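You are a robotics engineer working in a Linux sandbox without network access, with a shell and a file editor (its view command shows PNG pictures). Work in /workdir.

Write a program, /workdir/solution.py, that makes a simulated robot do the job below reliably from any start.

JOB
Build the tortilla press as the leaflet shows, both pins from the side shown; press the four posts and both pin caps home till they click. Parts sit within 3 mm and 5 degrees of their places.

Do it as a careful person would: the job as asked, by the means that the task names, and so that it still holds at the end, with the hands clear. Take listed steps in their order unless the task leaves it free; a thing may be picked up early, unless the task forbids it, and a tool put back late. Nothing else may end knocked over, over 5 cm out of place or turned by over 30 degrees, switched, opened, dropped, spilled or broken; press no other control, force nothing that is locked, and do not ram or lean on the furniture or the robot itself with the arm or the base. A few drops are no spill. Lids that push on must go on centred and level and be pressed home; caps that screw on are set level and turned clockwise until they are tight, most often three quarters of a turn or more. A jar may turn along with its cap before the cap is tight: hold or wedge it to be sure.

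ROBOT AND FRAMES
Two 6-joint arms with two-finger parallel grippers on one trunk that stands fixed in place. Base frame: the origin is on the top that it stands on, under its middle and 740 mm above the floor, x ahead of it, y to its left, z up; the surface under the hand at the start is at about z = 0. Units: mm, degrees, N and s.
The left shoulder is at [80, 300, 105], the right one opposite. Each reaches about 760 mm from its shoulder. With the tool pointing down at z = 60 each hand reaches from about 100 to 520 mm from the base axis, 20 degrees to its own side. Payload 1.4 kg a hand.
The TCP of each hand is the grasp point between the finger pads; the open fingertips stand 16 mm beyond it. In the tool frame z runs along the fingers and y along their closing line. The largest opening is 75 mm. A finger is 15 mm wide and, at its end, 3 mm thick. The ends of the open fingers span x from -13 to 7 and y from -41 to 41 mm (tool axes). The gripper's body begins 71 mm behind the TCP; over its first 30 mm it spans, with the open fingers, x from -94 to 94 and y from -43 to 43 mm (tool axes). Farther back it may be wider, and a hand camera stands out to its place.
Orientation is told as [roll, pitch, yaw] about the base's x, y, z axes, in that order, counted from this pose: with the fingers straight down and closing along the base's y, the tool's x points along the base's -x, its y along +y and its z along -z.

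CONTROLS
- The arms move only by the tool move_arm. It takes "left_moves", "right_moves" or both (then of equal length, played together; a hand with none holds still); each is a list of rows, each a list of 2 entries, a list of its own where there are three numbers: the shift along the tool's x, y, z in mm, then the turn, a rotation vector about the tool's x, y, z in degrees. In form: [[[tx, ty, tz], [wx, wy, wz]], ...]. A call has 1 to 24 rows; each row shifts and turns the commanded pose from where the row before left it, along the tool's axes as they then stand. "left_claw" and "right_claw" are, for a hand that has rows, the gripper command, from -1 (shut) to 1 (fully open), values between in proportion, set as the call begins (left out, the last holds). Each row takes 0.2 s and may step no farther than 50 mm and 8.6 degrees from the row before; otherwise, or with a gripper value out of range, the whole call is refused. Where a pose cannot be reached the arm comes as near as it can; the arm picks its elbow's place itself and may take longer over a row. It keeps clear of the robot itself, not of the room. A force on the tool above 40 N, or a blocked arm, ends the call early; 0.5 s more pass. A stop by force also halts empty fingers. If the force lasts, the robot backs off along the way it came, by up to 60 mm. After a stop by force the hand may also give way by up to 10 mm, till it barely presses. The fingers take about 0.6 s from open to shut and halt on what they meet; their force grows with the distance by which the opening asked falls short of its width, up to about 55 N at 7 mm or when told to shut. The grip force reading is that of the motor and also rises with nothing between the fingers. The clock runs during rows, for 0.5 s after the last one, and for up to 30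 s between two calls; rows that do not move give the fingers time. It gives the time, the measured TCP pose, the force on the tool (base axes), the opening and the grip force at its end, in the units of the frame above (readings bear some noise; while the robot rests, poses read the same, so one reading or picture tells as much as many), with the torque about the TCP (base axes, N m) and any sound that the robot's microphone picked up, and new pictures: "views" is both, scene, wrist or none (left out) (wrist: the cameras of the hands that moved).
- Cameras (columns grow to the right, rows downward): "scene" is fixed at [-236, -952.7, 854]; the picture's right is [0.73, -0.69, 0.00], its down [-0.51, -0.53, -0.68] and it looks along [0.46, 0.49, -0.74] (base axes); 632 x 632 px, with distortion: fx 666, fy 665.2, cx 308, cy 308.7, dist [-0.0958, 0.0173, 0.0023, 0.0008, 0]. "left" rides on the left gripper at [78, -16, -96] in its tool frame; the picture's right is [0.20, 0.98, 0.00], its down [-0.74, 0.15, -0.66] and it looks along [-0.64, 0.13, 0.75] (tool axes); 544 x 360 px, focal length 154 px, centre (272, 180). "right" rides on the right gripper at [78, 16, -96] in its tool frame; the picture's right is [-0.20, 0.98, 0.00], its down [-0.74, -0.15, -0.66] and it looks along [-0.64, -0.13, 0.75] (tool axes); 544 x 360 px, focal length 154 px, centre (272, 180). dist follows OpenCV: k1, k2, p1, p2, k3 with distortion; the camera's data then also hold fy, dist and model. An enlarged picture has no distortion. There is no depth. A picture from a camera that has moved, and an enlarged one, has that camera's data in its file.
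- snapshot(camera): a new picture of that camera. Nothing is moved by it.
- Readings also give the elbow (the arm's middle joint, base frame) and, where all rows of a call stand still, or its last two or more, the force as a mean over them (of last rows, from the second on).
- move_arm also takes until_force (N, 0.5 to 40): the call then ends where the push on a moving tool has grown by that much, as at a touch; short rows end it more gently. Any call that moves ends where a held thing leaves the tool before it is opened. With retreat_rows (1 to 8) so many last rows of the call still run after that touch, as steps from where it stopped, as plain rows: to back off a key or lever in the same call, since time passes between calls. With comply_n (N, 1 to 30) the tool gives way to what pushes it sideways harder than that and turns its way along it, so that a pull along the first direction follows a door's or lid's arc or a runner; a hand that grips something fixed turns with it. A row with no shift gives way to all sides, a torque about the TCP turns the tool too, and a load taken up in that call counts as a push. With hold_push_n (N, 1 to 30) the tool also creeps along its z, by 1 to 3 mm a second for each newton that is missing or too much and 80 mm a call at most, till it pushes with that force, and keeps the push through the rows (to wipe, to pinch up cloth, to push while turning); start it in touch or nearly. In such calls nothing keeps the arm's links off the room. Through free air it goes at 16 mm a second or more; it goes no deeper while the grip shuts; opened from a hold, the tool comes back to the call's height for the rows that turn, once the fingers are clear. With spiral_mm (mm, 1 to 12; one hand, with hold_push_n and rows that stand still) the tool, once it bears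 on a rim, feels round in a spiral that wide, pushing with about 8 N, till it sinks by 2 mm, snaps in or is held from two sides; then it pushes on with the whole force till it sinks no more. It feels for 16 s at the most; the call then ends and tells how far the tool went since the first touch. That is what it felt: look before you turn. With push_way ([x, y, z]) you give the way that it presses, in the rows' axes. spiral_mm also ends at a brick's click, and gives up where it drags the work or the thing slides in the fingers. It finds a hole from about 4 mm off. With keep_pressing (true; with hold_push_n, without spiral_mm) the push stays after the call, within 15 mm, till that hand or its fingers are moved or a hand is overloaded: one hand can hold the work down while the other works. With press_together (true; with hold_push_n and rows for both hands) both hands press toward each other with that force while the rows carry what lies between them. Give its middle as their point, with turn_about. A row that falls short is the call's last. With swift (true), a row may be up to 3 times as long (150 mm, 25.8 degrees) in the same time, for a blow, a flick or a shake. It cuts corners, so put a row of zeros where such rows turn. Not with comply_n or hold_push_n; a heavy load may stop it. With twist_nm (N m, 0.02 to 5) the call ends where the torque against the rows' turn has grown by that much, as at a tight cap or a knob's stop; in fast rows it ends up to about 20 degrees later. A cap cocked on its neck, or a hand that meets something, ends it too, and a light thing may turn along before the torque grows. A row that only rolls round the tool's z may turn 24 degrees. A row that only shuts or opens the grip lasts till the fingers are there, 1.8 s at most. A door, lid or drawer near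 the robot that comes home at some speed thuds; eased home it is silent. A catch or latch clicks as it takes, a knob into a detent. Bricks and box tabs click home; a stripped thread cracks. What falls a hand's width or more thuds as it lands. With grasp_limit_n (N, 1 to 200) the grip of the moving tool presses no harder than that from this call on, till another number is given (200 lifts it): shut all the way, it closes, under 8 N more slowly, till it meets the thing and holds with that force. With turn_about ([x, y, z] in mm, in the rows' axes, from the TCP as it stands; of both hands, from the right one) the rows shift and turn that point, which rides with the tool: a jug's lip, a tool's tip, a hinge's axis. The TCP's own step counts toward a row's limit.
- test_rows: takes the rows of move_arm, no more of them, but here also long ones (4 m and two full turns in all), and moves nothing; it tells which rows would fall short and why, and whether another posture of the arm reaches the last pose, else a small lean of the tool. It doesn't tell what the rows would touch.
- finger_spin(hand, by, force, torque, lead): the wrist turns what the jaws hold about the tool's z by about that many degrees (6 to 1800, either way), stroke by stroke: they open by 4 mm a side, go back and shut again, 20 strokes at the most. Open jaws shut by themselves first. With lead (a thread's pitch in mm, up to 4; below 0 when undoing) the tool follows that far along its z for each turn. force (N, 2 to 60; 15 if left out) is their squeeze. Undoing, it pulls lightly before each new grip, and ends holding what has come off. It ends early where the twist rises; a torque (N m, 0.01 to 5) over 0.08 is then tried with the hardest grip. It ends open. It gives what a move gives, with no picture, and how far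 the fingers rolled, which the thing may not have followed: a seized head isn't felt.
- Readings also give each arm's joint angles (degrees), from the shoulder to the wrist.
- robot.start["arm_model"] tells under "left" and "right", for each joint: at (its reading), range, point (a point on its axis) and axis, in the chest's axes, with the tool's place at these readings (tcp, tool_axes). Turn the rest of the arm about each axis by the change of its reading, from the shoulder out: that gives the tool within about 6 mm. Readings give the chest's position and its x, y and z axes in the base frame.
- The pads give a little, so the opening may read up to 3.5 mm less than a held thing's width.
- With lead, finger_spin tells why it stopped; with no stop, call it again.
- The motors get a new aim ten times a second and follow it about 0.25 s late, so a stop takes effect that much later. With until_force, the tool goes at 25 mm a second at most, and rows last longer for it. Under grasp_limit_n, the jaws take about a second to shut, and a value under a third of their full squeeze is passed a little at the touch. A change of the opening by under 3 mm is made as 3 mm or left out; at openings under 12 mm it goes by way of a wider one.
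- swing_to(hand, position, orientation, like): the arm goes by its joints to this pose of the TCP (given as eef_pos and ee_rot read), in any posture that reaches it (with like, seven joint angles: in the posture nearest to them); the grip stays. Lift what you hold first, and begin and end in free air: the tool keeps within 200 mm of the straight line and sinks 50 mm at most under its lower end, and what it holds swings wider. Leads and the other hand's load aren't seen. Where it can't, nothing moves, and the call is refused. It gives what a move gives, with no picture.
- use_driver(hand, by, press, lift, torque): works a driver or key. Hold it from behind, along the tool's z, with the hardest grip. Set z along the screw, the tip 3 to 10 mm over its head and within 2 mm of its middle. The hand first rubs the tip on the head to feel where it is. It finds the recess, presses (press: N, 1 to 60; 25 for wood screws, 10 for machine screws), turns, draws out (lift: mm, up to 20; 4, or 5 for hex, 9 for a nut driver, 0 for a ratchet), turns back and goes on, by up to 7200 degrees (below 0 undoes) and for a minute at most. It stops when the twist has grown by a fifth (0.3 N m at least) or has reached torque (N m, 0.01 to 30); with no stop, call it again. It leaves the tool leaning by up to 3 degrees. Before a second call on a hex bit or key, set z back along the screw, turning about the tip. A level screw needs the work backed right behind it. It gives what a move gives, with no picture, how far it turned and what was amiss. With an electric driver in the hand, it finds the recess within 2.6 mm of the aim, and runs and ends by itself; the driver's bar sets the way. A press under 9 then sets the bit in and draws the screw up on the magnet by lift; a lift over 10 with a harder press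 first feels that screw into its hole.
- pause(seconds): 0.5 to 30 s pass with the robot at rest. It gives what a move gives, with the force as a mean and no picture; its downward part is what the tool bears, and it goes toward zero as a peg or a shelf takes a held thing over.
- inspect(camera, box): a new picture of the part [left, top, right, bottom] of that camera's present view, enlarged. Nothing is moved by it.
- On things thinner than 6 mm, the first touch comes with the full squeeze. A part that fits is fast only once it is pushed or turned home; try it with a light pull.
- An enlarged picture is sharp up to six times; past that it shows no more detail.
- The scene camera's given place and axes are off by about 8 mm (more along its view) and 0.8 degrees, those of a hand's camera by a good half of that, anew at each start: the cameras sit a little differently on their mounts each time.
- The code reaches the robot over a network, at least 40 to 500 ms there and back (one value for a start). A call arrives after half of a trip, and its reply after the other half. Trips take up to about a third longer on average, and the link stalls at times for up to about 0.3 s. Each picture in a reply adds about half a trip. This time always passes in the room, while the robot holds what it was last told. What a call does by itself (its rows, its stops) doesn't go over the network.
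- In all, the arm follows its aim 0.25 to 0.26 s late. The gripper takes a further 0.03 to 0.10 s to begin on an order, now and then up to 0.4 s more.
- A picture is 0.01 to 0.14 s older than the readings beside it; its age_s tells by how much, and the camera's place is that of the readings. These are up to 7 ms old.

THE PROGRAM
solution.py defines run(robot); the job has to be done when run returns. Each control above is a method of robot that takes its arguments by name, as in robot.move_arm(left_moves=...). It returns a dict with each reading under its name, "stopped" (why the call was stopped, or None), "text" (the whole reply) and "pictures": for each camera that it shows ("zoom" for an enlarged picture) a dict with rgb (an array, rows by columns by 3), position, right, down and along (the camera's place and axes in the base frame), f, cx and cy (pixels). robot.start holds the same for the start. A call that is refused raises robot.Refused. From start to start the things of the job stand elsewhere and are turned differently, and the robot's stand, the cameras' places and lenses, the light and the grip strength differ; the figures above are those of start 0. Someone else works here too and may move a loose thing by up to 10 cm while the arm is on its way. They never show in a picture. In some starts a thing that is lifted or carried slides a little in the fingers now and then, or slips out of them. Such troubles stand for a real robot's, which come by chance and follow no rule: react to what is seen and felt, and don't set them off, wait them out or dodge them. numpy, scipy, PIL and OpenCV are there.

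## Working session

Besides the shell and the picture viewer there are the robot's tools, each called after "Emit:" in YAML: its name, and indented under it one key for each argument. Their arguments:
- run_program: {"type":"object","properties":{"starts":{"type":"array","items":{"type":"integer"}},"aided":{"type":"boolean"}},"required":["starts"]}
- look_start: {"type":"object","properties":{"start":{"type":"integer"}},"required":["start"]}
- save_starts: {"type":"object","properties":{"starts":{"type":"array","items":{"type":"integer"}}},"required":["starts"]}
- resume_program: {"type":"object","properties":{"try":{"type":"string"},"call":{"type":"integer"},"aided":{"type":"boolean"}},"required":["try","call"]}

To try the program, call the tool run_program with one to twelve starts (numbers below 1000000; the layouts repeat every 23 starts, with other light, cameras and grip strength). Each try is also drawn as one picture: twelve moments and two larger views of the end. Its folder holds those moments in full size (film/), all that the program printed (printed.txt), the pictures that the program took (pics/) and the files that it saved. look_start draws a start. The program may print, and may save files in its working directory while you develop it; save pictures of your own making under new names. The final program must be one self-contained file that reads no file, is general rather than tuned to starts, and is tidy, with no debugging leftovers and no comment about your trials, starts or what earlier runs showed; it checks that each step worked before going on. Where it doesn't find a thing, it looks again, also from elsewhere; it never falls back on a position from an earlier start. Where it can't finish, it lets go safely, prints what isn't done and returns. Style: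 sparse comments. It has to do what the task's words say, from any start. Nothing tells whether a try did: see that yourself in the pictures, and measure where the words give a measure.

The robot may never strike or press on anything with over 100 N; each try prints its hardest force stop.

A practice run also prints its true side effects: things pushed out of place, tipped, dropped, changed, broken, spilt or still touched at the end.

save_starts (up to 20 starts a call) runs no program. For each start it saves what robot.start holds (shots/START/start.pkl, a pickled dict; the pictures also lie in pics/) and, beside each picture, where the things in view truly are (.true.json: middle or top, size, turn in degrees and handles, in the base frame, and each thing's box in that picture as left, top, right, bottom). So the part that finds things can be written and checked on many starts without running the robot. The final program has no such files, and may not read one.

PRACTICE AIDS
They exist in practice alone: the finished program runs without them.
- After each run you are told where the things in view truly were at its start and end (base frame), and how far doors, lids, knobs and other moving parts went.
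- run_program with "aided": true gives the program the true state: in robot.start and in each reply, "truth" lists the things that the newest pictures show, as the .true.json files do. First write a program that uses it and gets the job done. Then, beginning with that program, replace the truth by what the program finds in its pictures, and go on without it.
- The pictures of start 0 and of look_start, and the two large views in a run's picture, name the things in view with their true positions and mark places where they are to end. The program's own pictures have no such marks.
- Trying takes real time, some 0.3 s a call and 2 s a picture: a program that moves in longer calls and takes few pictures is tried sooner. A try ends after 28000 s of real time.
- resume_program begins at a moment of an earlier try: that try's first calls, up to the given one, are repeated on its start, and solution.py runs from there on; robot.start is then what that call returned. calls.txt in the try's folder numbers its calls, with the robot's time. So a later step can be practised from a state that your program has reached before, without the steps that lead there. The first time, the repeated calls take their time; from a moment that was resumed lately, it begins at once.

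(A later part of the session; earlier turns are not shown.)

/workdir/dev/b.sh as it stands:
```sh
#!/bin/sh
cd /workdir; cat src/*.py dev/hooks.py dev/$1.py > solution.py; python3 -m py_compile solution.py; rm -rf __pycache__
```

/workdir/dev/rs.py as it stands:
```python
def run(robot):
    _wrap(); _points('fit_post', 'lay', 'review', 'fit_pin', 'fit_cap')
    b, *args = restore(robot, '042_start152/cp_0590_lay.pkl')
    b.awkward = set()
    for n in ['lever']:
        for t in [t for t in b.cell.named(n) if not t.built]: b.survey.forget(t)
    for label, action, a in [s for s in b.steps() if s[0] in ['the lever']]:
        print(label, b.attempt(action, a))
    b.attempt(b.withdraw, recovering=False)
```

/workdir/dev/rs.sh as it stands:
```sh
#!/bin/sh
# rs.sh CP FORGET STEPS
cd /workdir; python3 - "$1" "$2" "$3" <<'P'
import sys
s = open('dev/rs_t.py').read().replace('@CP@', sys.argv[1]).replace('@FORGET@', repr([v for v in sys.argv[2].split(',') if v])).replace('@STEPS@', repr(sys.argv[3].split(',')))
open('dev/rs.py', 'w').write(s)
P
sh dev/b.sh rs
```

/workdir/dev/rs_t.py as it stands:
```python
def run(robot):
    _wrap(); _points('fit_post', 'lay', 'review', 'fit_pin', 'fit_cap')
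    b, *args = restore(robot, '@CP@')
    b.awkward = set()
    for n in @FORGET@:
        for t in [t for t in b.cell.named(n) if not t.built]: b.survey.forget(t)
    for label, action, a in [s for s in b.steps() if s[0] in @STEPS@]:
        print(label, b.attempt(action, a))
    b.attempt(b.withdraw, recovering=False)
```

View /workdir/runs/043_start152/film.png

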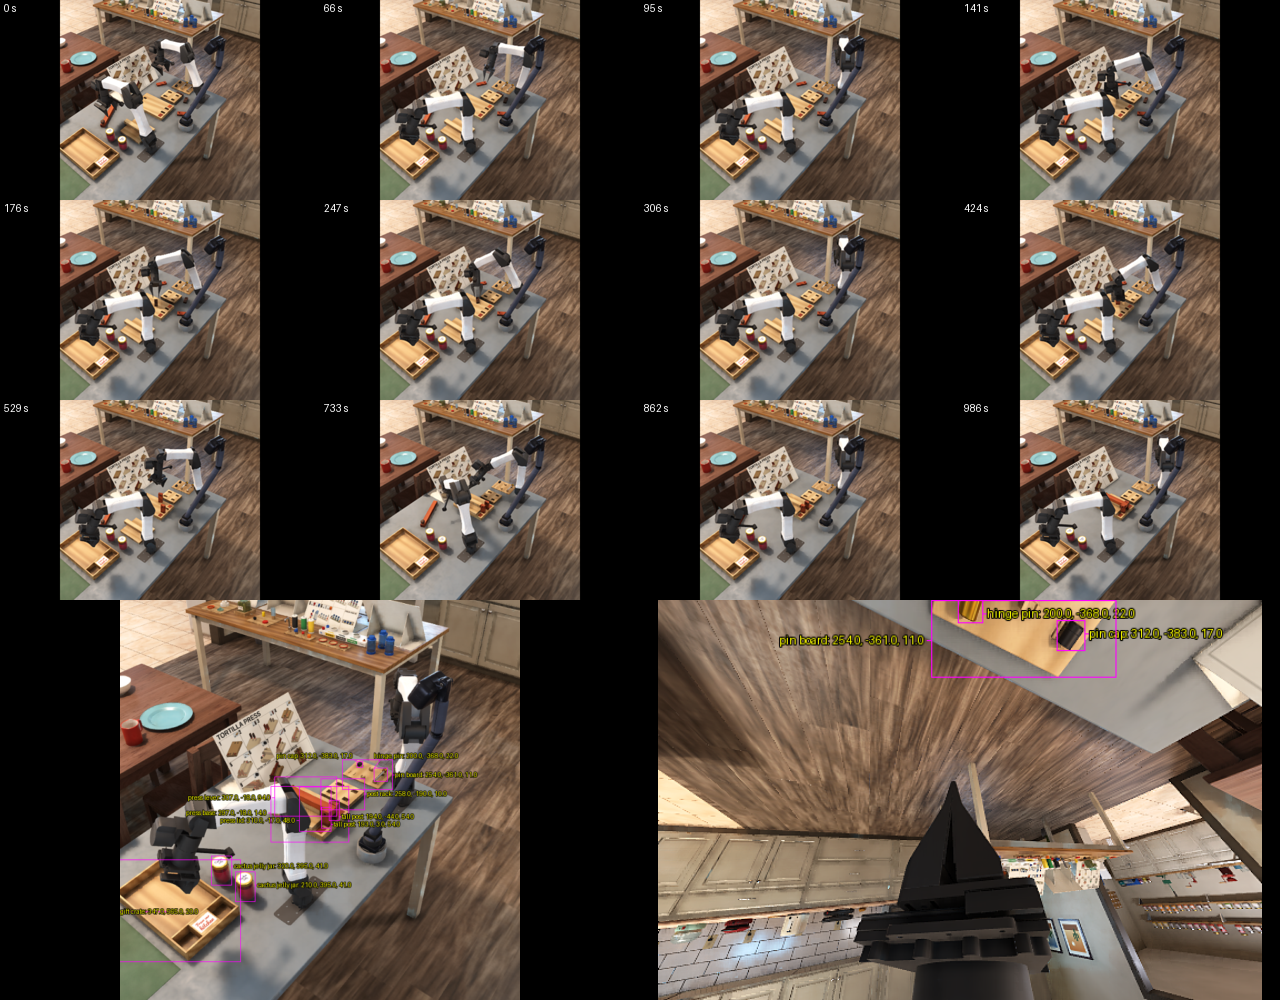

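```bash
cd /workdir; sh dev/rs.sh 042_start139/cp_0517_fit_pin.pkl "" "the lid's pin"; tail -8 solution.py | head -2
```

```text
    _wrap(); _points('fit_post', 'lay', 'review', 'fit_pin', 'fit_cap')
    b, *args = restore(robot, '042_start139/cp_0517_fit_pin.pkl')
```

Emit:
resume_program:
  try: "042_start139"
  call: 517
  aided: true

```text
start 139: the program ran to its end; ended at 728 s after 69 calls; force stops 0; side effects: none; picture: runs/044_start139/film.png
truly, at the start (base frame, mm): press base middle [345.0, -28.0, 14.0], turned -92.0 degrees; press lid middle [233.0, 165.0, 21.0], turned 87.0 degrees; press lever middle [350.0, 296.0, 25.0], turned 88.0 degrees; hinge pin middle [200.0, -365.0, 22.0], turned 11.0 degrees; hinge pin middle [253.0, -354.0, 22.0], turned 11.0 degrees; short post middle [157.0, -69.0, 8.0], turned -125.0 degrees; short post middle [440.0, -227.0, 8.0], turned 37.0 degrees; tall post middle [84.0, -74.0, 8.0], turned -108.0 degrees; tall post middle [410.0, -376.0, 8.0], turned 179.0 degrees; pin cap middle [297.0, -305.0, 17.0], turned -169.0 degrees; pin cap middle [309.0, -364.0, 17.0], turned -169.0 degrees; cactus jelly jar middle [320.0, 395.0, 41.0], turned -90.0 degrees; pin board middle [252.0, -350.0, 11.0], turned -79.0 degrees; post rack middle [255.0, -195.0, 10.0], turned -90.0 degrees; cactus jelly jar middle [210.0, 395.0, 41.0], turned -90.0 degrees; tortilla press leaflet middle [601.0, -72.0, 133.0], turned -88.0 degrees
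truly, at the end (base frame, mm): press base middle [345.0, -28.0, 14.0], turned -92.0 degrees; press lid middle [357.0, -29.0, 48.0], turned -92.0 degrees; press lever middle [350.0, 296.0, 25.0], turned 88.0 degrees; hinge pin middle [200.0, -365.0, 22.0], turned 11.0 degrees; hinge pin middle [444.0, -48.0, 57.0], turned -175.0 degrees; short post middle [446.0, -8.0, 42.0], turned 88.0 degrees; short post middle [444.0, -55.0, 42.0], turned -92.0 degrees; tall post middle [240.0, -48.0, 54.0], turned -92.0 degrees; pin cap middle [297.0, -305.0, 17.0], turned -169.0 degrees; pin cap middle [309.0, -364.0, 17.0], turned -169.0 degrees; cactus jelly jar middle [210.0, 395.0, 41.0], turned -90.0 degrees; cactus jelly jar middle [320.0, 395.0, 41.0], turned -90.0 degrees; gift crate middle [347.0, 565.0, 20.0], turned -90.0 degrees; pin board middle [252.0, -350.0, 11.0], turned -79.0 degrees; post rack middle [255.0, -195.0, 10.0], turned -90.0 degrees
the lid's pin True
```

```bash
cd /workdir; grep -E "plan|TROUBLE|lay|set|roll|examined|survey" runs/044_start139/log.txt | cut -c1-200; sh dev/b.sh st
```

```text
[518] plan pin 19.9 3.1s | r w8/20 tilt 0>4 to [ 423. -164.   19.] | r w18/29 tilt -6>-11 to [446. -88.  68.]
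[539] plan pin 7.6 0.0s | r w18/29 tilt -10>-11 to [446. -88.  68.]
```

Emit:
run_program:
  starts: [160,161,162,163,164,165,166,167,168,169,170,171]
  aided: true

```text
start 160: the program ran to its end; ended at 923 s after 714 calls; force stops 0; side effects: none; picture: runs/045_start160/film.png
truly, at the start (base frame, mm): press base middle [334.0, 31.0, 14.0], turned -91.0 degrees; press lid middle [272.0, 244.0, 21.0], turned 98.0 degrees; press lever middle [425.0, 298.0, 25.0], turned -3.0 degrees; hinge pin middle [293.0, -299.0, 22.0], turned 0.0 degrees; hinge pin middle [348.0, -298.0, 22.0], turned 0.0 degrees; short post middle [392.0, -165.0, 8.0], turned 141.0 degrees; short post middle [117.0, -147.0, 8.0], turned 81.0 degrees; tall post middle [231.0, -351.0, 12.0], turned -128.0 degrees; tall post middle [147.0, 11.0, 8.0], turned -60.0 degrees; pin cap middle [400.0, -259.0, 17.0], turned -180.0 degrees; pin cap middle [401.0, -319.0, 17.0], turned -180.0 degrees; pin board middle [348.0, -294.0, 11.0], turned -90.0 degrees; cactus jelly jar middle [320.0, 445.0, 41.0], turned -90.0 degrees; post rack middle [255.0, -145.0, 10.0], turned -90.0 degrees; cactus jelly jar middle [210.0, 445.0, 41.0], turned -90.0 degrees; tortilla press leaflet middle [602.0, 53.0, 133.0], turned -87.0 degrees
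truly, at the end (base frame, mm): press base middle [333.0, 32.0, 14.0], turned -91.0 degrees; press lid middle [346.0, 32.0, 48.0], turned -91.0 degrees; press lever middle [344.0, 32.0, 94.0], turned -91.0 degrees; hinge pin middle [229.0, 32.0, 81.0], turned 0.0 degrees; hinge pin middle [433.0, 29.0, 56.0], turned -2.0 degrees; short post middle [434.0, 55.0, 42.0], turned -91.0 degrees; short post middle [433.0, 7.0, 42.0], turned -91.0 degrees; tall post middle [229.0, 10.0, 54.0], turned -92.0 degrees; tall post middle [230.0, 58.0, 54.0], turned 89.0 degrees; pin cap middle [435.0, 72.0, 56.0], turned 178.0 degrees; pin cap middle [229.0, 75.0, 81.0], turned -180.0 degrees; cactus jelly jar middle [210.0, 445.0, 41.0], turned -90.0 degrees; cactus jelly jar middle [320.0, 445.0, 41.0], turned -90.0 degrees; gift crate middle [347.0, 615.0, 20.0], turned -90.0 degrees; pin board middle [348.0, -294.0, 11.0], turned -89.0 degrees; post rack middle [255.0, -145.0, 10.0], turned -90.0 degrees
Trouble: the left hand was stopped on its way.
Trouble: the left hand was stopped on its way.
Trouble: the left hand was stopped on its way.
The press is built.

start 161: the program ran to its end; ended at 1513 s after 2371 calls; force stops 0; side effects: none; picture: runs/045_start161/film.png
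truly, at the start (base frame, mm): press base middle [289.0, -369.0, 14.0], turned -88.0 degrees; press lid middle [225.0, -131.0, 21.0], turned 58.0 degrees; press lever middle [389.0, -70.0, 25.0], turned -2.0 degrees; hinge pin middle [181.0, -699.0, 22.0], turned 0.0 degrees; hinge pin middle [236.0, -699.0, 22.0], turned 0.0 degrees; short post middle [398.0, -738.0, 8.0], turned 159.0 degrees; short post middle [102.0, -501.0, 8.0], turned -73.0 degrees; tall post middle [69.0, -693.0, 8.0], turned -45.0 degrees; tall post middle [402.0, -669.0, 8.0], turned -1.0 degrees; pin cap middle [288.0, -660.0, 17.0], turned -180.0 degrees; pin cap middle [288.0, -720.0, 17.0], turned -180.0 degrees; gift crate middle [297.0, 215.0, 20.0], turned -90.0 degrees; tortilla press leaflet middle [559.0, -427.0, 133.0], turned -89.0 degrees; cactus jelly jar middle [270.0, 45.0, 41.0], turned -90.0 degrees; post rack middle [205.0, -545.0, 10.0], turned -90.0 degrees; cactus jelly jar middle [160.0, 45.0, 41.0], turned -90.0 degrees
truly, at the end (base frame, mm): 
Trouble: the right hand was stopped on its way.
Trouble: the left hand was stopped on its way.
Trouble: no hand can bring the cap to its place.
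Trouble: the lever is not seen where it was expected.
Trouble: the right hand was stopped on its way.
Trouble: the lever is not seen where it was expected.
Trouble: no hand can bring the cap to its place.
Trouble: the cap is not seen where it was expected.
Trouble: no hand can bring the cap to its place.
Trouble: no hand can bring the cap to its place.
Trouble: no hand can bring the cap to its place.
Trouble: no hand can bring the cap to its place.
Trouble: no hand can bring the cap to its place.
Trouble: no hand can bring the cap to its place.
Trouble: no hand can bring the cap to its place.
Trouble: no hand can bring the cap to its place.
Trouble: no hand can bring the cap to its place.
Trouble: no hand can bring the cap to its place.
Not done: the lever's cap, the check of the lever.

start 162: the program ran to its end; ended at 1039 s after 771 calls; force stops 0; side effects: none; picture: runs/045_start162/film.png
truly, at the start (base frame, mm): press base middle [345.0, -28.0, 14.0], turned -92.0 degrees; press lid middle [233.0, 165.0, 21.0], turned 87.0 degrees; press lever middle [350.0, 296.0, 25.0], turned 88.0 degrees; hinge pin middle [200.0, -365.0, 22.0], turned 11.0 degrees; hinge pin middle [253.0, -354.0, 22.0], turned 11.0 degrees; short post middle [157.0, -69.0, 8.0], turned -125.0 degrees; short post middle [440.0, -227.0, 8.0], turned 37.0 degrees; tall post middle [84.0, -74.0, 8.0], turned -108.0 degrees; tall post middle [410.0, -376.0, 8.0], turned 179.0 degrees; pin cap middle [297.0, -305.0, 17.0], turned -169.0 degrees; pin cap middle [309.0, -364.0, 17.0], turned -169.0 degrees; cactus jelly jar middle [320.0, 395.0, 41.0], turned -90.0 degrees; pin board middle [252.0, -350.0, 11.0], turned -79.0 degrees; post rack middle [255.0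, -195.0, 10.0], turned -90.0 degrees; cactus jelly jar middle [210.0, 395.0, 41.0], turned -90.0 degrees; tortilla press leaflet middle [601.0, -72.0, 133.0], turned -88.0 degrees
truly, at the end (base frame, mm): press base middle [345.0, -27.0, 14.0], turned -91.0 degrees; press lid middle [357.0, -28.0, 48.0], turned -91.0 degrees; press lever middle [356.0, -27.0, 94.0], turned -91.0 degrees; hinge pin middle [241.0, -28.0, 81.0], turned 178.0 degrees; hinge pin middle [445.0, -31.0, 56.0], turned 179.0 degrees; short post middle [445.0, -5.0, 42.0], turned 89.0 degrees; short post middle [444.0, -53.0, 42.0], turned -91.0 degrees; tall post middle [241.0, -2.0, 54.0], turned 89.0 degrees; tall post middle [240.0, -49.0, 54.0], turned -91.0 degrees; pin cap middle [445.0, 12.0, 56.0], turned 179.0 degrees; pin cap middle [242.0, 15.0, 81.0], turned 178.0 degrees; gift crate middle [347.0, 565.0, 20.0], turned -90.0 degrees; cactus jelly jar middle [210.0, 395.0, 41.0], turned -90.0 degrees; cactus jelly jar middle [320.0, 395.0, 41.0], turned -90.0 degrees; pin board middle [253.0, -350.0, 11.0], turned -79.0 degrees; post rack middle [255.0, -195.0, 10.0], turned -90.0 degrees
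Trouble: the left hand was stopped on its way.
Trouble: the left hand was stopped on its way.
Trouble: the left hand was stopped on its way.
The press is built.

start 163: the program ran to its end; ended at 944 s after 750 calls; force stops 0; side effects: none; picture: runs/045_start163/film.png
truly, at the start (base frame, mm): press base middle [346.0, -217.0, 14.0], turned -91.0 degrees; press lid middle [221.0, 40.0, 21.0], turned -82.0 degrees; press lever middle [384.0, 34.0, 25.0], turned -1.0 degrees; hinge pin middle [245.0, -544.0, 22.0], turned -6.0 degrees; hinge pin middle [300.0, -549.0, 22.0], turned -6.0 degrees; short post middle [70.0, -591.0, 8.0], turned -46.0 degrees; short post middle [475.0, -356.0, 8.0], turned 54.0 degrees; tall post middle [385.0, -374.0, 8.0], turned 171.0 degrees; tall post middle [461.0, -478.0, 8.0], turned 131.0 degrees; pin cap middle [356.0, -516.0, 17.0], turned 174.0 degrees; pin cap middle [350.0, -576.0, 17.0], turned 174.0 degrees; cactus jelly jar middle [320.0, 195.0, 41.0], turned -90.0 degrees; gift crate middle [347.0, 365.0, 20.0], turned -90.0 degrees; pin board middle [300.0, -545.0, 11.0], turned -96.0 degrees; post rack middle [255.0, -395.0, 10.0], turned -90.0 degrees; cactus jelly jar middle [210.0, 195.0, 41.0], turned -90.0 degrees
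truly, at the end (base frame, mm): press base middle [346.0, -216.0, 14.0], turned -91.0 degrees; press lid middle [358.0, -216.0, 48.0], turned -91.0 degrees; press lever middle [356.0, -215.0, 95.0], turned -91.0 degrees; hinge pin middle [242.0, -216.0, 81.0], turned 180.0 degrees; hinge pin middle [446.0, -219.0, 56.0], turned 0.0 degrees; short post middle [445.0, -241.0, 42.0], turned -91.0 degrees; short post middle [446.0, -194.0, 42.0], turned -91.0 degrees; tall post middle [242.0, -191.0, 54.0], turned -91.0 degrees; tall post middle [241.0, -238.0, 54.0], turned -90.0 degrees; pin cap middle [445.0, -176.0, 56.0], turned -180.0 degrees; pin cap middle [242.0, -173.0, 81.0], turned 180.0 degrees; post rack middle [255.0, -395.0, 10.0], turned -90.0 degrees; pin board middle [299.0, -545.0, 11.0], turned -96.0 degrees; gift crate middle [347.0, 365.0, 20.0], turned -90.0 degrees; cactus jelly jar middle [210.0, 195.0, 41.0], turned -90.0 degrees; cactus jelly jar middle [320.0, 195.0, 41.0], turned -90.0 degrees
Trouble: the right hand was stopped on its way.
Trouble: the right hand was stopped on its way.
Trouble: the right hand was stopped on its way.
The press is built.

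start 164: the program ran to its end; ended at 991 s after 808 calls; force stops 0; side effects: none; picture: runs/045_start164/film.png
truly, at the start (base frame, mm): press base middle [345.0, 71.0, 14.0], turned -93.0 degrees; press lid middle [271.0, 305.0, 21.0], turned 48.0 degrees; press lever middle [449.0, 351.0, 25.0], turned 8.0 degrees; hinge pin middle [315.0, -247.0, 22.0], turned -11.0 degrees; hinge pin middle [369.0, -258.0, 22.0], turned -11.0 degrees; short post middle [157.0, -29.0, 8.0], turned 176.0 degrees; tall post middle [113.0, -94.0, 8.0], turned 174.0 degrees; tall post middle [148.0, 30.0, 8.0], turned -12.0 degrees; pin cap middle [428.0, -230.0, 17.0], turned 169.0 degrees; pin cap middle [416.0, -289.0, 17.0], turned 169.0 degrees; pin board middle [369.0, -254.0, 11.0], turned -101.0 degrees; cactus jelly jar middle [320.0, 495.0, 41.0], turned -90.0 degrees; post rack middle [255.0, -95.0, 10.0], turned -90.0 degrees; cactus jelly jar middle [210.0, 495.0, 41.0], turned -90.0 degrees; tortilla press leaflet middle [605.0, 22.0, 133.0], turned -92.0 degrees; gift crate middle [347.0, 665.0, 20.0], turned -90.0 degrees
truly, at the end (base frame, mm): press base middle [344.0, 72.0, 14.0], turned -92.0 degrees; press lid middle [357.0, 71.0, 48.0], turned -92.0 degrees; press lever middle [354.0, 72.0, 94.0], turned -93.0 degrees; hinge pin middle [444.0, 66.0, 56.0], turned 177.0 degrees; hinge pin middle [239.0, 75.0, 81.0], turned -2.0 degrees; short post middle [443.0, 44.0, 42.0], turned 87.0 degrees; short post middle [445.0, 92.0, 42.0], turned 88.0 degrees; tall post middle [239.0, 53.0, 54.0], turned -93.0 degrees; tall post middle [241.0, 100.0, 54.0], turned 87.0 degrees; pin cap middle [446.0, 109.0, 56.0], turned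 177.0 degrees; pin cap middle [241.0, 118.0, 81.0], turned 178.0 degrees; cactus jelly jar middle [210.0, 495.0, 41.0], turned -90.0 degrees; cactus jelly jar middle [320.0, 495.0, 41.0], turned -90.0 degrees; gift crate middle [347.0, 665.0, 20.0], turned -90.0 degrees; pin board middle [370.0, -254.0, 11.0], turned -101.0 degrees
Trouble: the left hand was stopped on its way.
Trouble: the right hand was stopped on its way.
Trouble: the left hand was stopped on its way.
The press is built.

start 165: the program ran to its end; ended at 1255 s after 963 calls; force stops 0; side effects: none; picture: runs/045_start165/film.png
truly, at the start (base frame, mm): press base middle [340.0, 70.0, 14.0], turned -90.0 degrees; press lid middle [307.0, 336.0, 21.0], turned 15.0 degrees; press lever middle [466.0, 318.0, 25.0], turned -1.0 degrees; hinge pin middle [239.0, -266.0, 22.0], turned 0.0 degrees; hinge pin middle [294.0, -266.0, 22.0], turned 0.0 degrees; short post middle [423.0, -159.0, 8.0], turned -117.0 degrees; short post middle [125.0, -147.0, 8.0], turned 108.0 degrees; tall post middle [136.0, 21.0, 8.0], turned -161.0 degrees; tall post middle [389.0, -65.0, 8.0], turned -156.0 degrees; pin cap middle [346.0, -227.0, 17.0], turned -180.0 degrees; pin cap middle [346.0, -287.0, 17.0], turned -180.0 degrees; pin board middle [293.0, -262.0, 11.0], turned -90.0 degrees; cactus jelly jar middle [320.0, 495.0, 41.0], turned -90.0 degrees; post rack middle [255.0, -95.0, 10.0], turned -90.0 degrees; tortilla press leaflet middle [599.0, 78.0, 133.0], turned -90.0 degrees; gift crate middle [347.0, 665.0, 20.0], turned -90.0 degrees
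truly, at the end (base frame, mm): press base middle [340.0, 70.0, 14.0], turned -90.0 degrees; press lid middle [352.0, 69.0, 48.0], turned -90.0 degrees; press lever middle [350.0, 70.0, 94.0], turned -90.0 degrees; hinge pin middle [236.0, 68.0, 81.0], turned 0.0 degrees; hinge pin middle [440.0, 67.0, 56.0], turned 179.0 degrees; short post middle [440.0, 93.0, 42.0], turned 90.0 degrees; short post middle [439.0, 46.0, 42.0], turned -90.0 degrees; tall post middle [235.0, 47.0, 54.0], turned 89.0 degrees; tall post middle [236.0, 94.0, 54.0], turned -90.0 degrees; pin cap middle [440.0, 111.0, 56.0], turned 179.0 degrees; pin cap middle [236.0, 111.0, 81.0], turned 180.0 degrees; cactus jelly jar middle [210.0, 495.0, 41.0], turned -90.0 degrees; cactus jelly jar middle [320.0, 495.0, 41.0], turned -90.0 degrees; gift crate middle [347.0, 665.0, 20.0], turned -90.0 degrees
Trouble: the right hand was stopped on its way.
Trouble: the left hand was stopped on its way.
Trouble: the left hand was stopped on its way.
Trouble: the left hand was stopped on its way.
The press is built.

start 166: the program ran to its end; ended at 1210 s after 855 calls; force stops 0; side effects: none; picture: runs/045_start166/film.png
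truly, at the start (base frame, mm): press base middle [359.0, 68.0, 14.0], turned -91.0 degrees; press lid middle [251.0, 283.0, 21.0], turned 99.0 degrees; press lever middle [456.0, 343.0, 25.0], turned 9.0 degrees; hinge pin middle [223.0, -242.0, 22.0], turned -6.0 degrees; hinge pin middle [278.0, -247.0, 22.0], turned -6.0 degrees; short post middle [130.0, -203.0, 8.0], turned 36.0 degrees; short post middle [435.0, -125.0, 8.0], turned -163.0 degrees; tall post middle [123.0, 84.0, 8.0], turned -141.0 degrees; tall post middle [107.0, -52.0, 8.0], turned 117.0 degrees; pin cap middle [334.0, -214.0, 17.0], turned 174.0 degrees; pin cap middle [328.0, -274.0, 17.0], turned 174.0 degrees; pin board middle [278.0, -243.0, 11.0], turned -96.0 degrees; cactus jelly jar middle [320.0, 495.0, 41.0], turned -90.0 degrees; post rack middle [255.0, -95.0, 10.0], turned -90.0 degrees; cactus jelly jar middle [210.0, 495.0, 41.0], turned -90.0 degrees; tortilla press leaflet middle [604.0, 40.0, 133.0], turned -90.0 degrees
truly, at the end (base frame, mm): press base middle [358.0, 68.0, 14.0], turned -91.0 degrees; press lid middle [370.0, 67.0, 48.0], turned -91.0 degrees; press lever middle [369.0, 67.0, 94.0], turned -91.0 degrees; hinge pin middle [254.0, 68.0, 81.0], turned 179.0 degrees; hinge pin middle [458.0, 64.0, 56.0], turned 179.0 degrees; short post middle [457.0, 42.0, 42.0], turned -91.0 degrees; short post middle [458.0, 89.0, 42.0], turned 89.0 degrees; tall post middle [255.0, 93.0, 54.0], turned 89.0 degrees; tall post middle [254.0, 46.0, 54.0], turned 89.0 degrees; pin cap middle [459.0, 107.0, 56.0], turned 179.0 degrees; pin cap middle [255.0, 111.0, 81.0], turned 179.0 degrees; cactus jelly jar middle [210.0, 495.0, 41.0], turned -90.0 degrees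; cactus jelly jar middle [320.0, 495.0, 41.0], turned -90.0 degrees; gift crate middle [347.0, 665.0, 20.0], turned -90.0 degrees; pin board middle [278.0, -243.0, 11.0], turned -96.0 degrees; post rack middle [255.0, -95.0, 10.0], turned -90.0 degrees
Trouble: the left hand was stopped on its way.
Trouble: the left hand was stopped on its way.
Trouble: the left hand was stopped on its way.
Trouble: the right hand was stopped on its way.
Trouble: the pin does not go through.
The press is built.

start 167: the program ran to its end; ended at 981 s after 740 calls; force stops 0; side effects: none; picture: runs/045_start167/film.png
truly, at the start (base frame, mm): press base middle [358.0, -328.0, 14.0], turned -92.0 degrees; press lid middle [189.0, -80.0, 21.0], turned -98.0 degrees; press lever middle [417.0, -81.0, 25.0], turned -7.0 degrees; hinge pin middle [221.0, -656.0, 22.0], turned 2.0 degrees; hinge pin middle [276.0, -654.0, 22.0], turned 2.0 degrees; short post middle [390.0, -463.0, 8.0], turned -38.0 degrees; short post middle [57.0, -504.0, 8.0], turned -103.0 degrees; tall post middle [452.0, -659.0, 8.0], turned -51.0 degrees; tall post middle [382.0, -532.0, 8.0], turned -151.0 degrees; pin cap middle [328.0, -613.0, 17.0], turned -178.0 degrees; pin cap middle [330.0, -673.0, 17.0], turned -178.0 degrees; gift crate middle [347.0, 265.0, 20.0], turned -90.0 degrees; pin board middle [276.0, -650.0, 11.0], turned -88.0 degrees; cactus jelly jar middle [320.0, 95.0, 41.0], turned -90.0 degrees; post rack middle [255.0, -495.0, 10.0], turned -90.0 degrees; cactus jelly jar middle [210.0, 95.0, 41.0], turned -90.0 degrees
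truly, at the end (base frame, mm): press base middle [358.0, -324.0, 14.0], turned -94.0 degrees; press lid middle [370.0, -325.0, 48.0], turned -94.0 degrees; press lever middle [368.0, -325.0, 94.0], turned -94.0 degrees; hinge pin middle [254.0, -319.0, 81.0], turned -4.0 degrees; hinge pin middle [457.0, -333.0, 56.0], turned -3.0 degrees; short post middle [459.0, -307.0, 42.0], turned 86.0 degrees; short post middle [456.0, -355.0, 42.0], turned 86.0 degrees; tall post middle [253.0, -341.0, 54.0], turned 86.0 degrees; tall post middle [256.0, -293.0, 54.0], turned -94.0 degrees; pin cap middle [460.0, -290.0, 56.0], turned -3.0 degrees; pin cap middle [256.0, -276.0, 81.0], turned 176.0 degrees; post rack middle [255.0, -495.0, 10.0], turned -90.0 degrees; pin board middle [276.0, -650.0, 11.0], turned -88.0 degrees; gift crate middle [347.0, 265.0, 20.0], turned -90.0 degrees; cactus jelly jar middle [210.0, 95.0, 41.0], turned -90.0 degrees
Trouble: the right hand was stopped on its way.
Trouble: the right hand was stopped on its way.
Trouble: the right hand was stopped on its way.
Trouble: the left hand was stopped on its way.
The press is built.

start 168: the program ran to its end; ended at 966 s after 842 calls; force stops 0; side effects: none; picture: runs/045_start168/film.png
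truly, at the start (base frame, mm): press base middle [357.0, 23.0, 14.0], turned -88.0 degrees; press lid middle [306.0, 275.0, 21.0], turned 21.0 degrees; press lever middle [460.0, 287.0, 25.0], turned -4.0 degrees; hinge pin middle [230.0, -301.0, 22.0], turned -6.0 degrees; hinge pin middle [284.0, -306.0, 22.0], turned -6.0 degrees; short post middle [123.0, -159.0, 8.0], turned 92.0 degrees; short post middle [433.0, -241.0, 8.0], turned 130.0 degrees; tall post middle [91.0, -58.0, 8.0], turned -74.0 degrees; tall post middle [153.0, 35.0, 8.0], turned -58.0 degrees; pin cap middle [341.0, -272.0, 17.0], turned 175.0 degrees; pin cap middle [335.0, -332.0, 17.0], turned 175.0 degrees; pin board middle [284.0, -302.0, 11.0], turned -96.0 degrees; cactus jelly jar middle [320.0, 445.0, 41.0], turned -90.0 degrees; post rack middle [255.0, -145.0, 10.0], turned -90.0 degrees; cactus jelly jar middle [210.0, 445.0, 41.0], turned -90.0 degrees; gift crate middle [347.0, 615.0, 20.0], turned -90.0 degrees
truly, at the end (base frame, mm): press base middle [357.0, 24.0, 14.0], turned -88.0 degrees; press lid middle [369.0, 24.0, 48.0], turned -88.0 degrees; press lever middle [367.0, 24.0, 94.0], turned -88.0 degrees; hinge pin middle [253.0, 18.0, 81.0], turned -178.0 degrees; hinge pin middle [457.0, 26.0, 56.0], turned -178.0 degrees; short post middle [458.0, 4.0, 42.0], turned 91.0 degrees; short post middle [456.0, 51.0, 42.0], turned -88.0 degrees; tall post middle [254.0, -4.0, 54.0], turned 92.0 degrees; tall post middle [252.0, 43.0, 54.0], turned 93.0 degrees; pin cap middle [455.0, 69.0, 56.0], turned -178.0 degrees; pin cap middle [251.0, 61.0, 81.0], turned -178.0 degrees; cactus jelly jar middle [210.0, 445.0, 41.0], turned -90.0 degrees; cactus jelly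 jar middle [320.0, 445.0, 41.0], turned -90.0 degrees; gift crate middle [347.0, 615.0, 20.0], turned -90.0 degrees; pin board middle [283.0, -302.0, 11.0], turned -96.0 degrees; post rack middle [255.0, -145.0, 10.0], turned -90.0 degrees
Trouble: the left hand was stopped on its way.
Trouble: the left hand was stopped on its way.
Trouble: the left hand finds no free way.
Trouble: the left hand finds no free way.
Trouble: the lid is not seen where it was expected.
Trouble: the left hand was stopped on its way.
Trouble: the left hand was stopped on its way.
The press is built.

start 169: the program ran to its end; ended at 1111 s after 719 calls; force stops 0; side effects: none; picture: runs/045_start169/film.png
truly, at the start (base frame, mm): press base middle [318.0, -221.0, 14.0], turned -93.0 degrees; press lid middle [226.0, 31.0, 21.0], turned -76.0 degrees; press lever middle [418.0, 27.0, 25.0], turned 3.0 degrees; hinge pin middle [231.0, -549.0, 22.0], turned 0.0 degrees; hinge pin middle [286.0, -549.0, 22.0], turned 0.0 degrees; short post middle [92.0, -468.0, 8.0], turned 106.0 degrees; short post middle [472.0, -502.0, 8.0], turned 35.0 degrees; tall post middle [416.0, -374.0, 8.0], turned -152.0 degrees; tall post middle [153.0, -425.0, 8.0], turned -97.0 degrees; pin cap middle [338.0, -510.0, 17.0], turned -180.0 degrees; pin cap middle [338.0, -570.0, 17.0], turned -180.0 degrees; cactus jelly jar middle [320.0, 195.0, 41.0], turned -90.0 degrees; gift crate middle [347.0, 365.0, 20.0], turned -90.0 degrees; cactus jelly jar middle [210.0, 195.0, 41.0], turned -90.0 degrees; pin board middle [285.0, -545.0, 11.0], turned -90.0 degrees; post rack middle [241.0, -385.0, 10.0], turned -92.0 degrees
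truly, at the end (base frame, mm): press base middle [313.0, -205.0, 14.0], turned -97.0 degrees; press lid middle [325.0, -208.0, 48.0], turned -96.0 degrees; press lever middle [323.0, -206.0, 94.0], turned -96.0 degrees; hinge pin middle [209.0, -195.0, 81.0], turned -5.0 degrees; hinge pin middle [411.0, -219.0, 56.0], turned -7.0 degrees; short post middle [409.0, -240.0, 42.0], turned 83.0 degrees; short post middle [415.0, -193.0, 42.0], turned 83.0 degrees; tall post middle [212.0, -169.0, 54.0], turned -96.0 degrees; tall post middle [207.0, -217.0, 54.0], turned -96.0 degrees; pin cap middle [416.0, -176.0, 56.0], turned 173.0 degrees; pin cap middle [213.0, -152.0, 81.0], turned 174.0 degrees; post rack middle [241.0, -385.0, 10.0], turned -92.0 degrees; pin board middle [285.0, -545.0, 11.0], turned -90.0 degrees; gift crate middle [347.0, 365.0, 20.0], turned -90.0 degrees; cactus jelly jar middle [210.0, 195.0, 41.0], turned -90.0 degrees; cactus jelly jar middle [320.0, 195.0, 41.0], turned -90.0 degrees
Trouble: the right hand was stopped on its way.
Trouble: the right hand was stopped on its way.
Trouble: the right hand was stopped on its way.
Trouble: the right hand was stopped on its way.
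The press is built.

start 170: the program ran to its end; ended at 1058 s after 909 calls; force stops 0; side effects: none; picture: runs/045_start170/film.png
truly, at the start (base frame, mm): press base middle [343.0, -10.0, 14.0], turned -89.0 degrees; press lid middle [265.0, 243.0, 21.0], turned 6.0 degrees; press lever middle [436.0, 264.0, 25.0], turned 5.0 degrees; hinge pin middle [156.0, -362.0, 22.0], turned -4.0 degrees; hinge pin middle [211.0, -365.0, 22.0], turned -4.0 degrees; short post middle [446.0, -213.0, 8.0], turned -118.0 degrees; short post middle [122.0, -121.0, 8.0], turned 44.0 degrees; tall post middle [154.0, 17.0, 8.0], turned 124.0 degrees; tall post middle [410.0, -145.0, 42.0], turned 145.0 degrees; pin cap middle [266.0, -330.0, 17.0], turned 176.0 degrees; pin cap middle [262.0, -390.0, 17.0], turned 176.0 degrees; cactus jelly jar middle [320.0, 395.0, 41.0], turned -90.0 degrees; post rack middle [255.0, -195.0, 10.0], turned -90.0 degrees; cactus jelly jar middle [210.0, 395.0, 41.0], turned -90.0 degrees; pin board middle [211.0, -361.0, 11.0], turned -94.0 degrees; gift crate middle [347.0, 565.0, 20.0], turned -90.0 degrees
truly, at the end (base frame, mm): press base middle [343.0, -11.0, 14.0], turned -89.0 degrees; press lid middle [356.0, -11.0, 48.0], turned -89.0 degrees; press lever middle [353.0, -11.0, 94.0], turned -89.0 degrees; hinge pin middle [326.0, -235.0, 7.0], turned 169.0 degrees; short post middle [442.0, 14.0, 42.0], turned 91.0 degrees; tall post middle [238.0, 12.0, 54.0], turned 91.0 degrees; tall post middle [239.0, -36.0, 54.0], turned -89.0 degrees; pin cap middle [442.0, 31.0, 56.0], turned -179.0 degrees; pin cap middle [265.0, -391.0, 17.0], turned -8.0 degrees; pin board middle [211.0, -361.0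, 11.0], turned -94.0 degrees; post rack middle [255.0, -195.0, 10.0], turned -90.0 degrees; cactus jelly jar middle [210.0, 395.0, 41.0], turned -90.0 degrees
Trouble: the right hand was stopped on its way.
Trouble: the left hand was stopped on its way.
Trouble: the left hand was stopped on its way.
Trouble: the right hand was stopped on its way.
Trouble: no hand can bring the pin to its place.
Trouble: no hand can bring the pin to its place.
Trouble: no hand can bring the pin to its place.
Trouble: no hand can bring the pin to its place.
Trouble: no hand can bring the pin to its place.
Trouble: no hand can bring the pin to its place.
Trouble: no hand can bring the pin to its place.
Trouble: no hand can bring the pin to its place.
Trouble: no hand can bring the pin to its place.
Trouble: no hand can bring the pin to its place.
Trouble: no hand can bring the pin to its place.
Trouble: no hand can bring the pin to its place.
Trouble: no hand can bring the pin to its place.
Not done: the lever's pin, the lever's cap, the check of the lever.

start 171: the program ran to its end; ended at 1109 s after 932 calls; force stops 1, the hardest at 41 N; side effects: none; picture: runs/045_start171/film.png
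truly, at the start (base frame, mm): press base middle [340.0, 70.0, 14.0], turned -90.0 degrees; press lid middle [256.0, 321.0, 21.0], turned -169.0 degrees; press lever middle [474.0, 344.0, 25.0], turned -1.0 degrees; hinge pin middle [245.0, -260.0, 22.0], turned 1.0 degrees; hinge pin middle [300.0, -259.0, 22.0], turned 1.0 degrees; short post middle [406.0, 209.0, 8.0], turned 151.0 degrees; short post middle [145.0, -96.0, 8.0], turned 77.0 degrees; tall post middle [53.0, -113.0, 8.0], turned -40.0 degrees; tall post middle [426.0, -90.0, 8.0], turned -1.0 degrees; pin cap middle [352.0, -220.0, 17.0], turned -179.0 degrees; pin cap middle [353.0, -280.0, 17.0], turned -179.0 degrees; pin board middle [299.0, -255.0, 11.0], turned -89.0 degrees; cactus jelly jar middle [320.0, 495.0, 41.0], turned -90.0 degrees; tortilla press leaflet middle [605.0, 139.0, 133.0], turned -90.0 degrees; post rack middle [255.0, -95.0, 10.0], turned -90.0 degrees; cactus jelly jar middle [210.0, 495.0, 41.0], turned -90.0 degrees
truly, at the end (base frame, mm): press base middle [339.0, 69.0, 14.0], turned -90.0 degrees; press lid middle [352.0, 68.0, 48.0], turned -90.0 degrees; press lever middle [350.0, 70.0, 94.0], turned -90.0 degrees; hinge pin middle [236.0, 68.0, 81.0], turned 0.0 degrees; hinge pin middle [440.0, 66.0, 56.0], turned 0.0 degrees; short post middle [439.0, 92.0, 42.0], turned 89.0 degrees; short post middle [439.0, 45.0, 42.0], turned 90.0 degrees; tall post middle [235.0, 46.0, 54.0], turned 90.0 degrees; tall post middle [235.0, 94.0, 54.0], turned -90.0 degrees; pin cap middle [236.0, 111.0, 81.0], turned -3.0 degrees; pin cap middle [440.0, 109.0, 56.0], turned 180.0 degrees; cactus jelly jar middle [210.0, 495.0, 41.0], turned -90.0 degrees; cactus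 jelly jar middle [320.0, 495.0, 41.0], turned -90.0 degrees; gift crate middle [347.0, 665.0, 20.0], turned -90.0 degrees; pin board middle [300.0, -255.0, 11.0], turned -89.0 degrees
Trouble: the left hand was stopped on its way.
Trouble: the right hand was stopped on its way.
Trouble: the right hand was stopped on its way.
Trouble: the right hand was stopped.
Trouble: the left hand was stopped on its way.
The press is built.
```

```bash
cd /workdir; for s in 161 170; do grep -E "DROP|FOUND|TROUBLE|checkpoint" runs/045_start$s/log.txt | cut -c1-200 | head -52 | tail -36; echo; done
```

```text
[567] FOUND [([295.0, -717.0, 18.0], None), ([307.0, -226.0, 9.0], np.float64(0.0))] TRUE [([298.0, -249.0, 80.0], -158, 91), ([289.0, -720.0, 17.0], -180, 90)]
[567] checkpoint fit_cap
[658] checkpoint review
[669] checkpoint lay
[669] checkpoint lay
[682] TROUBLE the lever is not seen where it was expected ['attempt:2387', 'g:2588', 'lay:2169', 'fetch:2021', 'pick2:2611', 'pick:1937', 'check_grip:1849']
[696] FOUND [([307.0, -226.0, 9.0], np.float64(0.0))] TRUE [([298.0, -249.0, 80.0], -158, 91), ([289.0, -720.0, 17.0], -180, 90)]
[696] checkpoint lay
[711] DROP lever row 6 of 14 [ 404. -211.  110.]
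[713] TROUBLE the right hand was stopped on its way ['attempt:2387', 'g:2588', 'lay:2171', 'roll_in:2107', 'travel:1152']
[725] FOUND [([403.0, -246.0, 71.0], None)] TRUE [([389.0, -70.0, 25.0], -2, 0)]
[725] checkpoint lay
[741] TROUBLE the lever is not seen where it was expected ['attempt:2387', 'g:2588', 'lay:2171', 'roll_in:2108', 'look:2099', 'look_at_press:2077', 'observe2:2472', 'observe:1022']
[761] FOUND [([413.0, -230.0, 59.0], None)] TRUE [([389.0, -70.0, 25.0], -2, 0)]
[761] checkpoint lay
[799] checkpoint fit_pin
[840] checkpoint fit_cap
[951] TROUBLE no hand can bring the cap to its place ['attempt:2387', 'g:2588', 'fit_cap:2316', 'fetch:2017', 'plan:2000', 'solve2:2481', 'solve:1809']
[966] FOUND [] TRUE [([389.0, -70.0, 25.0], -2, 0)]
[966] checkpoint fit_cap
[1080] TROUBLE the cap is not seen where it was expected ['attempt:2387', 'g:2588', 'fit_cap:2316', 'fetch:2019', 'reconsider:2011', 'observe2:2472', 'observe:1022']
[1092] FOUND [] TRUE [([389.0, -70.0, 25.0], -2, 0)]
[1092] checkpoint fit_cap
[1207] TROUBLE no hand can bring the cap to its place ['attempt:2387', 'g:2588', 'fit_cap:2316', 'fetch:2017', 'plan:2000', 'solve2:2481', 'solve:1809']
[1216] FOUND [] TRUE [([389.0, -70.0, 25.0], -2, 0)]
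[1216] checkpoint fit_cap
[1335] TROUBLE no hand can bring the cap to its place ['attempt:2387', 'g:2588', 'fit_cap:2316', 'fetch:2017', 'plan:2000', 'solve2:2481', 'solve:1809']
[1346] FOUND [] TRUE [([389.0, -70.0, 25.0], -2, 0)]
[1346] checkpoint fit_cap
[1461] TROUBLE no hand can bring the cap to its place ['attempt:2387', 'g:2588', 'fit_cap:2316', 'fetch:2017', 'plan:2000', 'solve2:2481', 'solve:1809']
[1470] FOUND [] TRUE [([389.0, -70.0, 25.0], -2, 0)]
[1470] checkpoint fit_cap
[1589] TROUBLE no hand can bring the cap to its place ['attempt:2387', 'g:2588', 'fit_cap:2316', 'fetch:2017', 'plan:2000', 'solve2:2481', 'solve:1809']
[1600] FOUND [] TRUE [([389.0, -70.0, 25.0], -2, 0)]
[1600] checkpoint fit_cap
[1715] TROUBLE no hand can bring the cap to its place ['attempt:2387', 'g:2588', 'fit_cap:2316', 'fetch:2017', 'plan:2000', 'solve2:2481', 'solve:1809']

[443] checkpoint lay
[483] checkpoint fit_pin
[497] DROP pin row 3 of 14 [ 292. -340.   83.]
[499] TROUBLE the right hand was stopped on its way ['attempt:2387', 'g:2588', 'fit_pin:2287', 'aim_pin:2232', 'travel:1152']
[520] FOUND [([167.0, -359.0, 22.0], None), ([336.0, -228.0, 9.0], np.float64(0.0))] TRUE [([156.0, -362.0, 22.0], -4, 90), ([326.0, -235.0, 7.0], 169, 94)]
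[520] checkpoint fit_pin
[520] checkpoint review
[525] checkpoint lay
[529] TROUBLE no hand can bring the pin to its place ['attempt:2387', 'g:2588', 'fit_pin:2285', 'fetch:2017', 'plan:2000', 'solve2:2481', 'solve:1809']
[540] FOUND [([167.0, -359.0, 22.0], None), ([335.0, -232.0, 9.0], np.float64(0.0))] TRUE [([156.0, -362.0, 22.0], -4, 90), ([326.0, -235.0, 7.0], 169, 94)]
[540] checkpoint fit_pin
[540] checkpoint review
[545] checkpoint lay
[598] checkpoint fit_cap
[667] checkpoint review
[677] checkpoint lay
[677] checkpoint lay
[716] checkpoint fit_pin
[716] TROUBLE no hand can bring the pin to its place ['attempt:2387', 'g:2588', 'fit_pin:2285', 'fetch:2017', 'plan:2000', 'solve2:2481', 'solve:1809']
[738] FOUND [([335.0, -229.0, 9.0], np.float64(0.0))] TRUE [([443.0, -12.0, 56.0], 1, 90), ([326.0, -235.0, 7.0], 169, 94)]
[738] checkpoint fit_pin
[742] TROUBLE no hand can bring the pin to its place ['attempt:2387', 'g:2588', 'fit_pin:2285', 'fetch:2017', 'plan:2000', 'solve2:2481', 'solve:1809']
[753] FOUND [([334.0, -230.0, 9.0], np.float64(0.0))] TRUE [([443.0, -12.0, 56.0], 1, 90), ([326.0, -235.0, 7.0], 169, 94)]
[753] checkpoint fit_pin
[753] TROUBLE no hand can bring the pin to its place ['attempt:2387', 'g:2588', 'fit_pin:2285', 'fetch:2017', 'plan:2000', 'solve2:2481', 'solve:1809']
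[771] FOUND [([335.0, -228.0, 9.0], np.float64(0.0))] TRUE [([443.0, -12.0, 56.0], 1, 90), ([326.0, -235.0, 7.0], 169, 94)]
[771] checkpoint fit_pin
[775] TROUBLE no hand can bring the pin to its place ['attempt:2387', 'g:2588', 'fit_pin:2285', 'fetch:2017', 'plan:2000', 'solve2:2481', 'solve:1809']
[786] FOUND [([334.0, -230.0, 9.0], np.float64(0.0))] TRUE [([443.0, -12.0, 56.0], 1, 90), ([326.0, -235.0, 7.0], 169, 94)]
[786] checkpoint fit_pin
[786] TROUBLE no hand can bring the pin to its place ['attempt:2387', 'g:2588', 'fit_pin:2285', 'fetch:2017', 'plan:2000', 'solve2:2481', 'solve:1809']
[804] FOUND [([335.0, -228.0, 9.0], np.float64(0.0))] TRUE [([443.0, -12.0, 56.0], 1, 90), ([326.0, -235.0, 7.0], 169, 94)]
[804] checkpoint fit_pin
[808] TROUBLE no hand can bring the pin to its place ['attempt:2387', 'g:2588', 'fit_pin:2285', 'fetch:2017', 'plan:2000', 'solve2:2481', 'solve:1809']
[819] FOUND [([334.0, -230.0, 9.0], np.float64(0.0))] TRUE [([443.0, -12.0, 56.0], 1, 90), ([326.0, -235.0, 7.0], 169, 94)]
[819] checkpoint fit_pin
```

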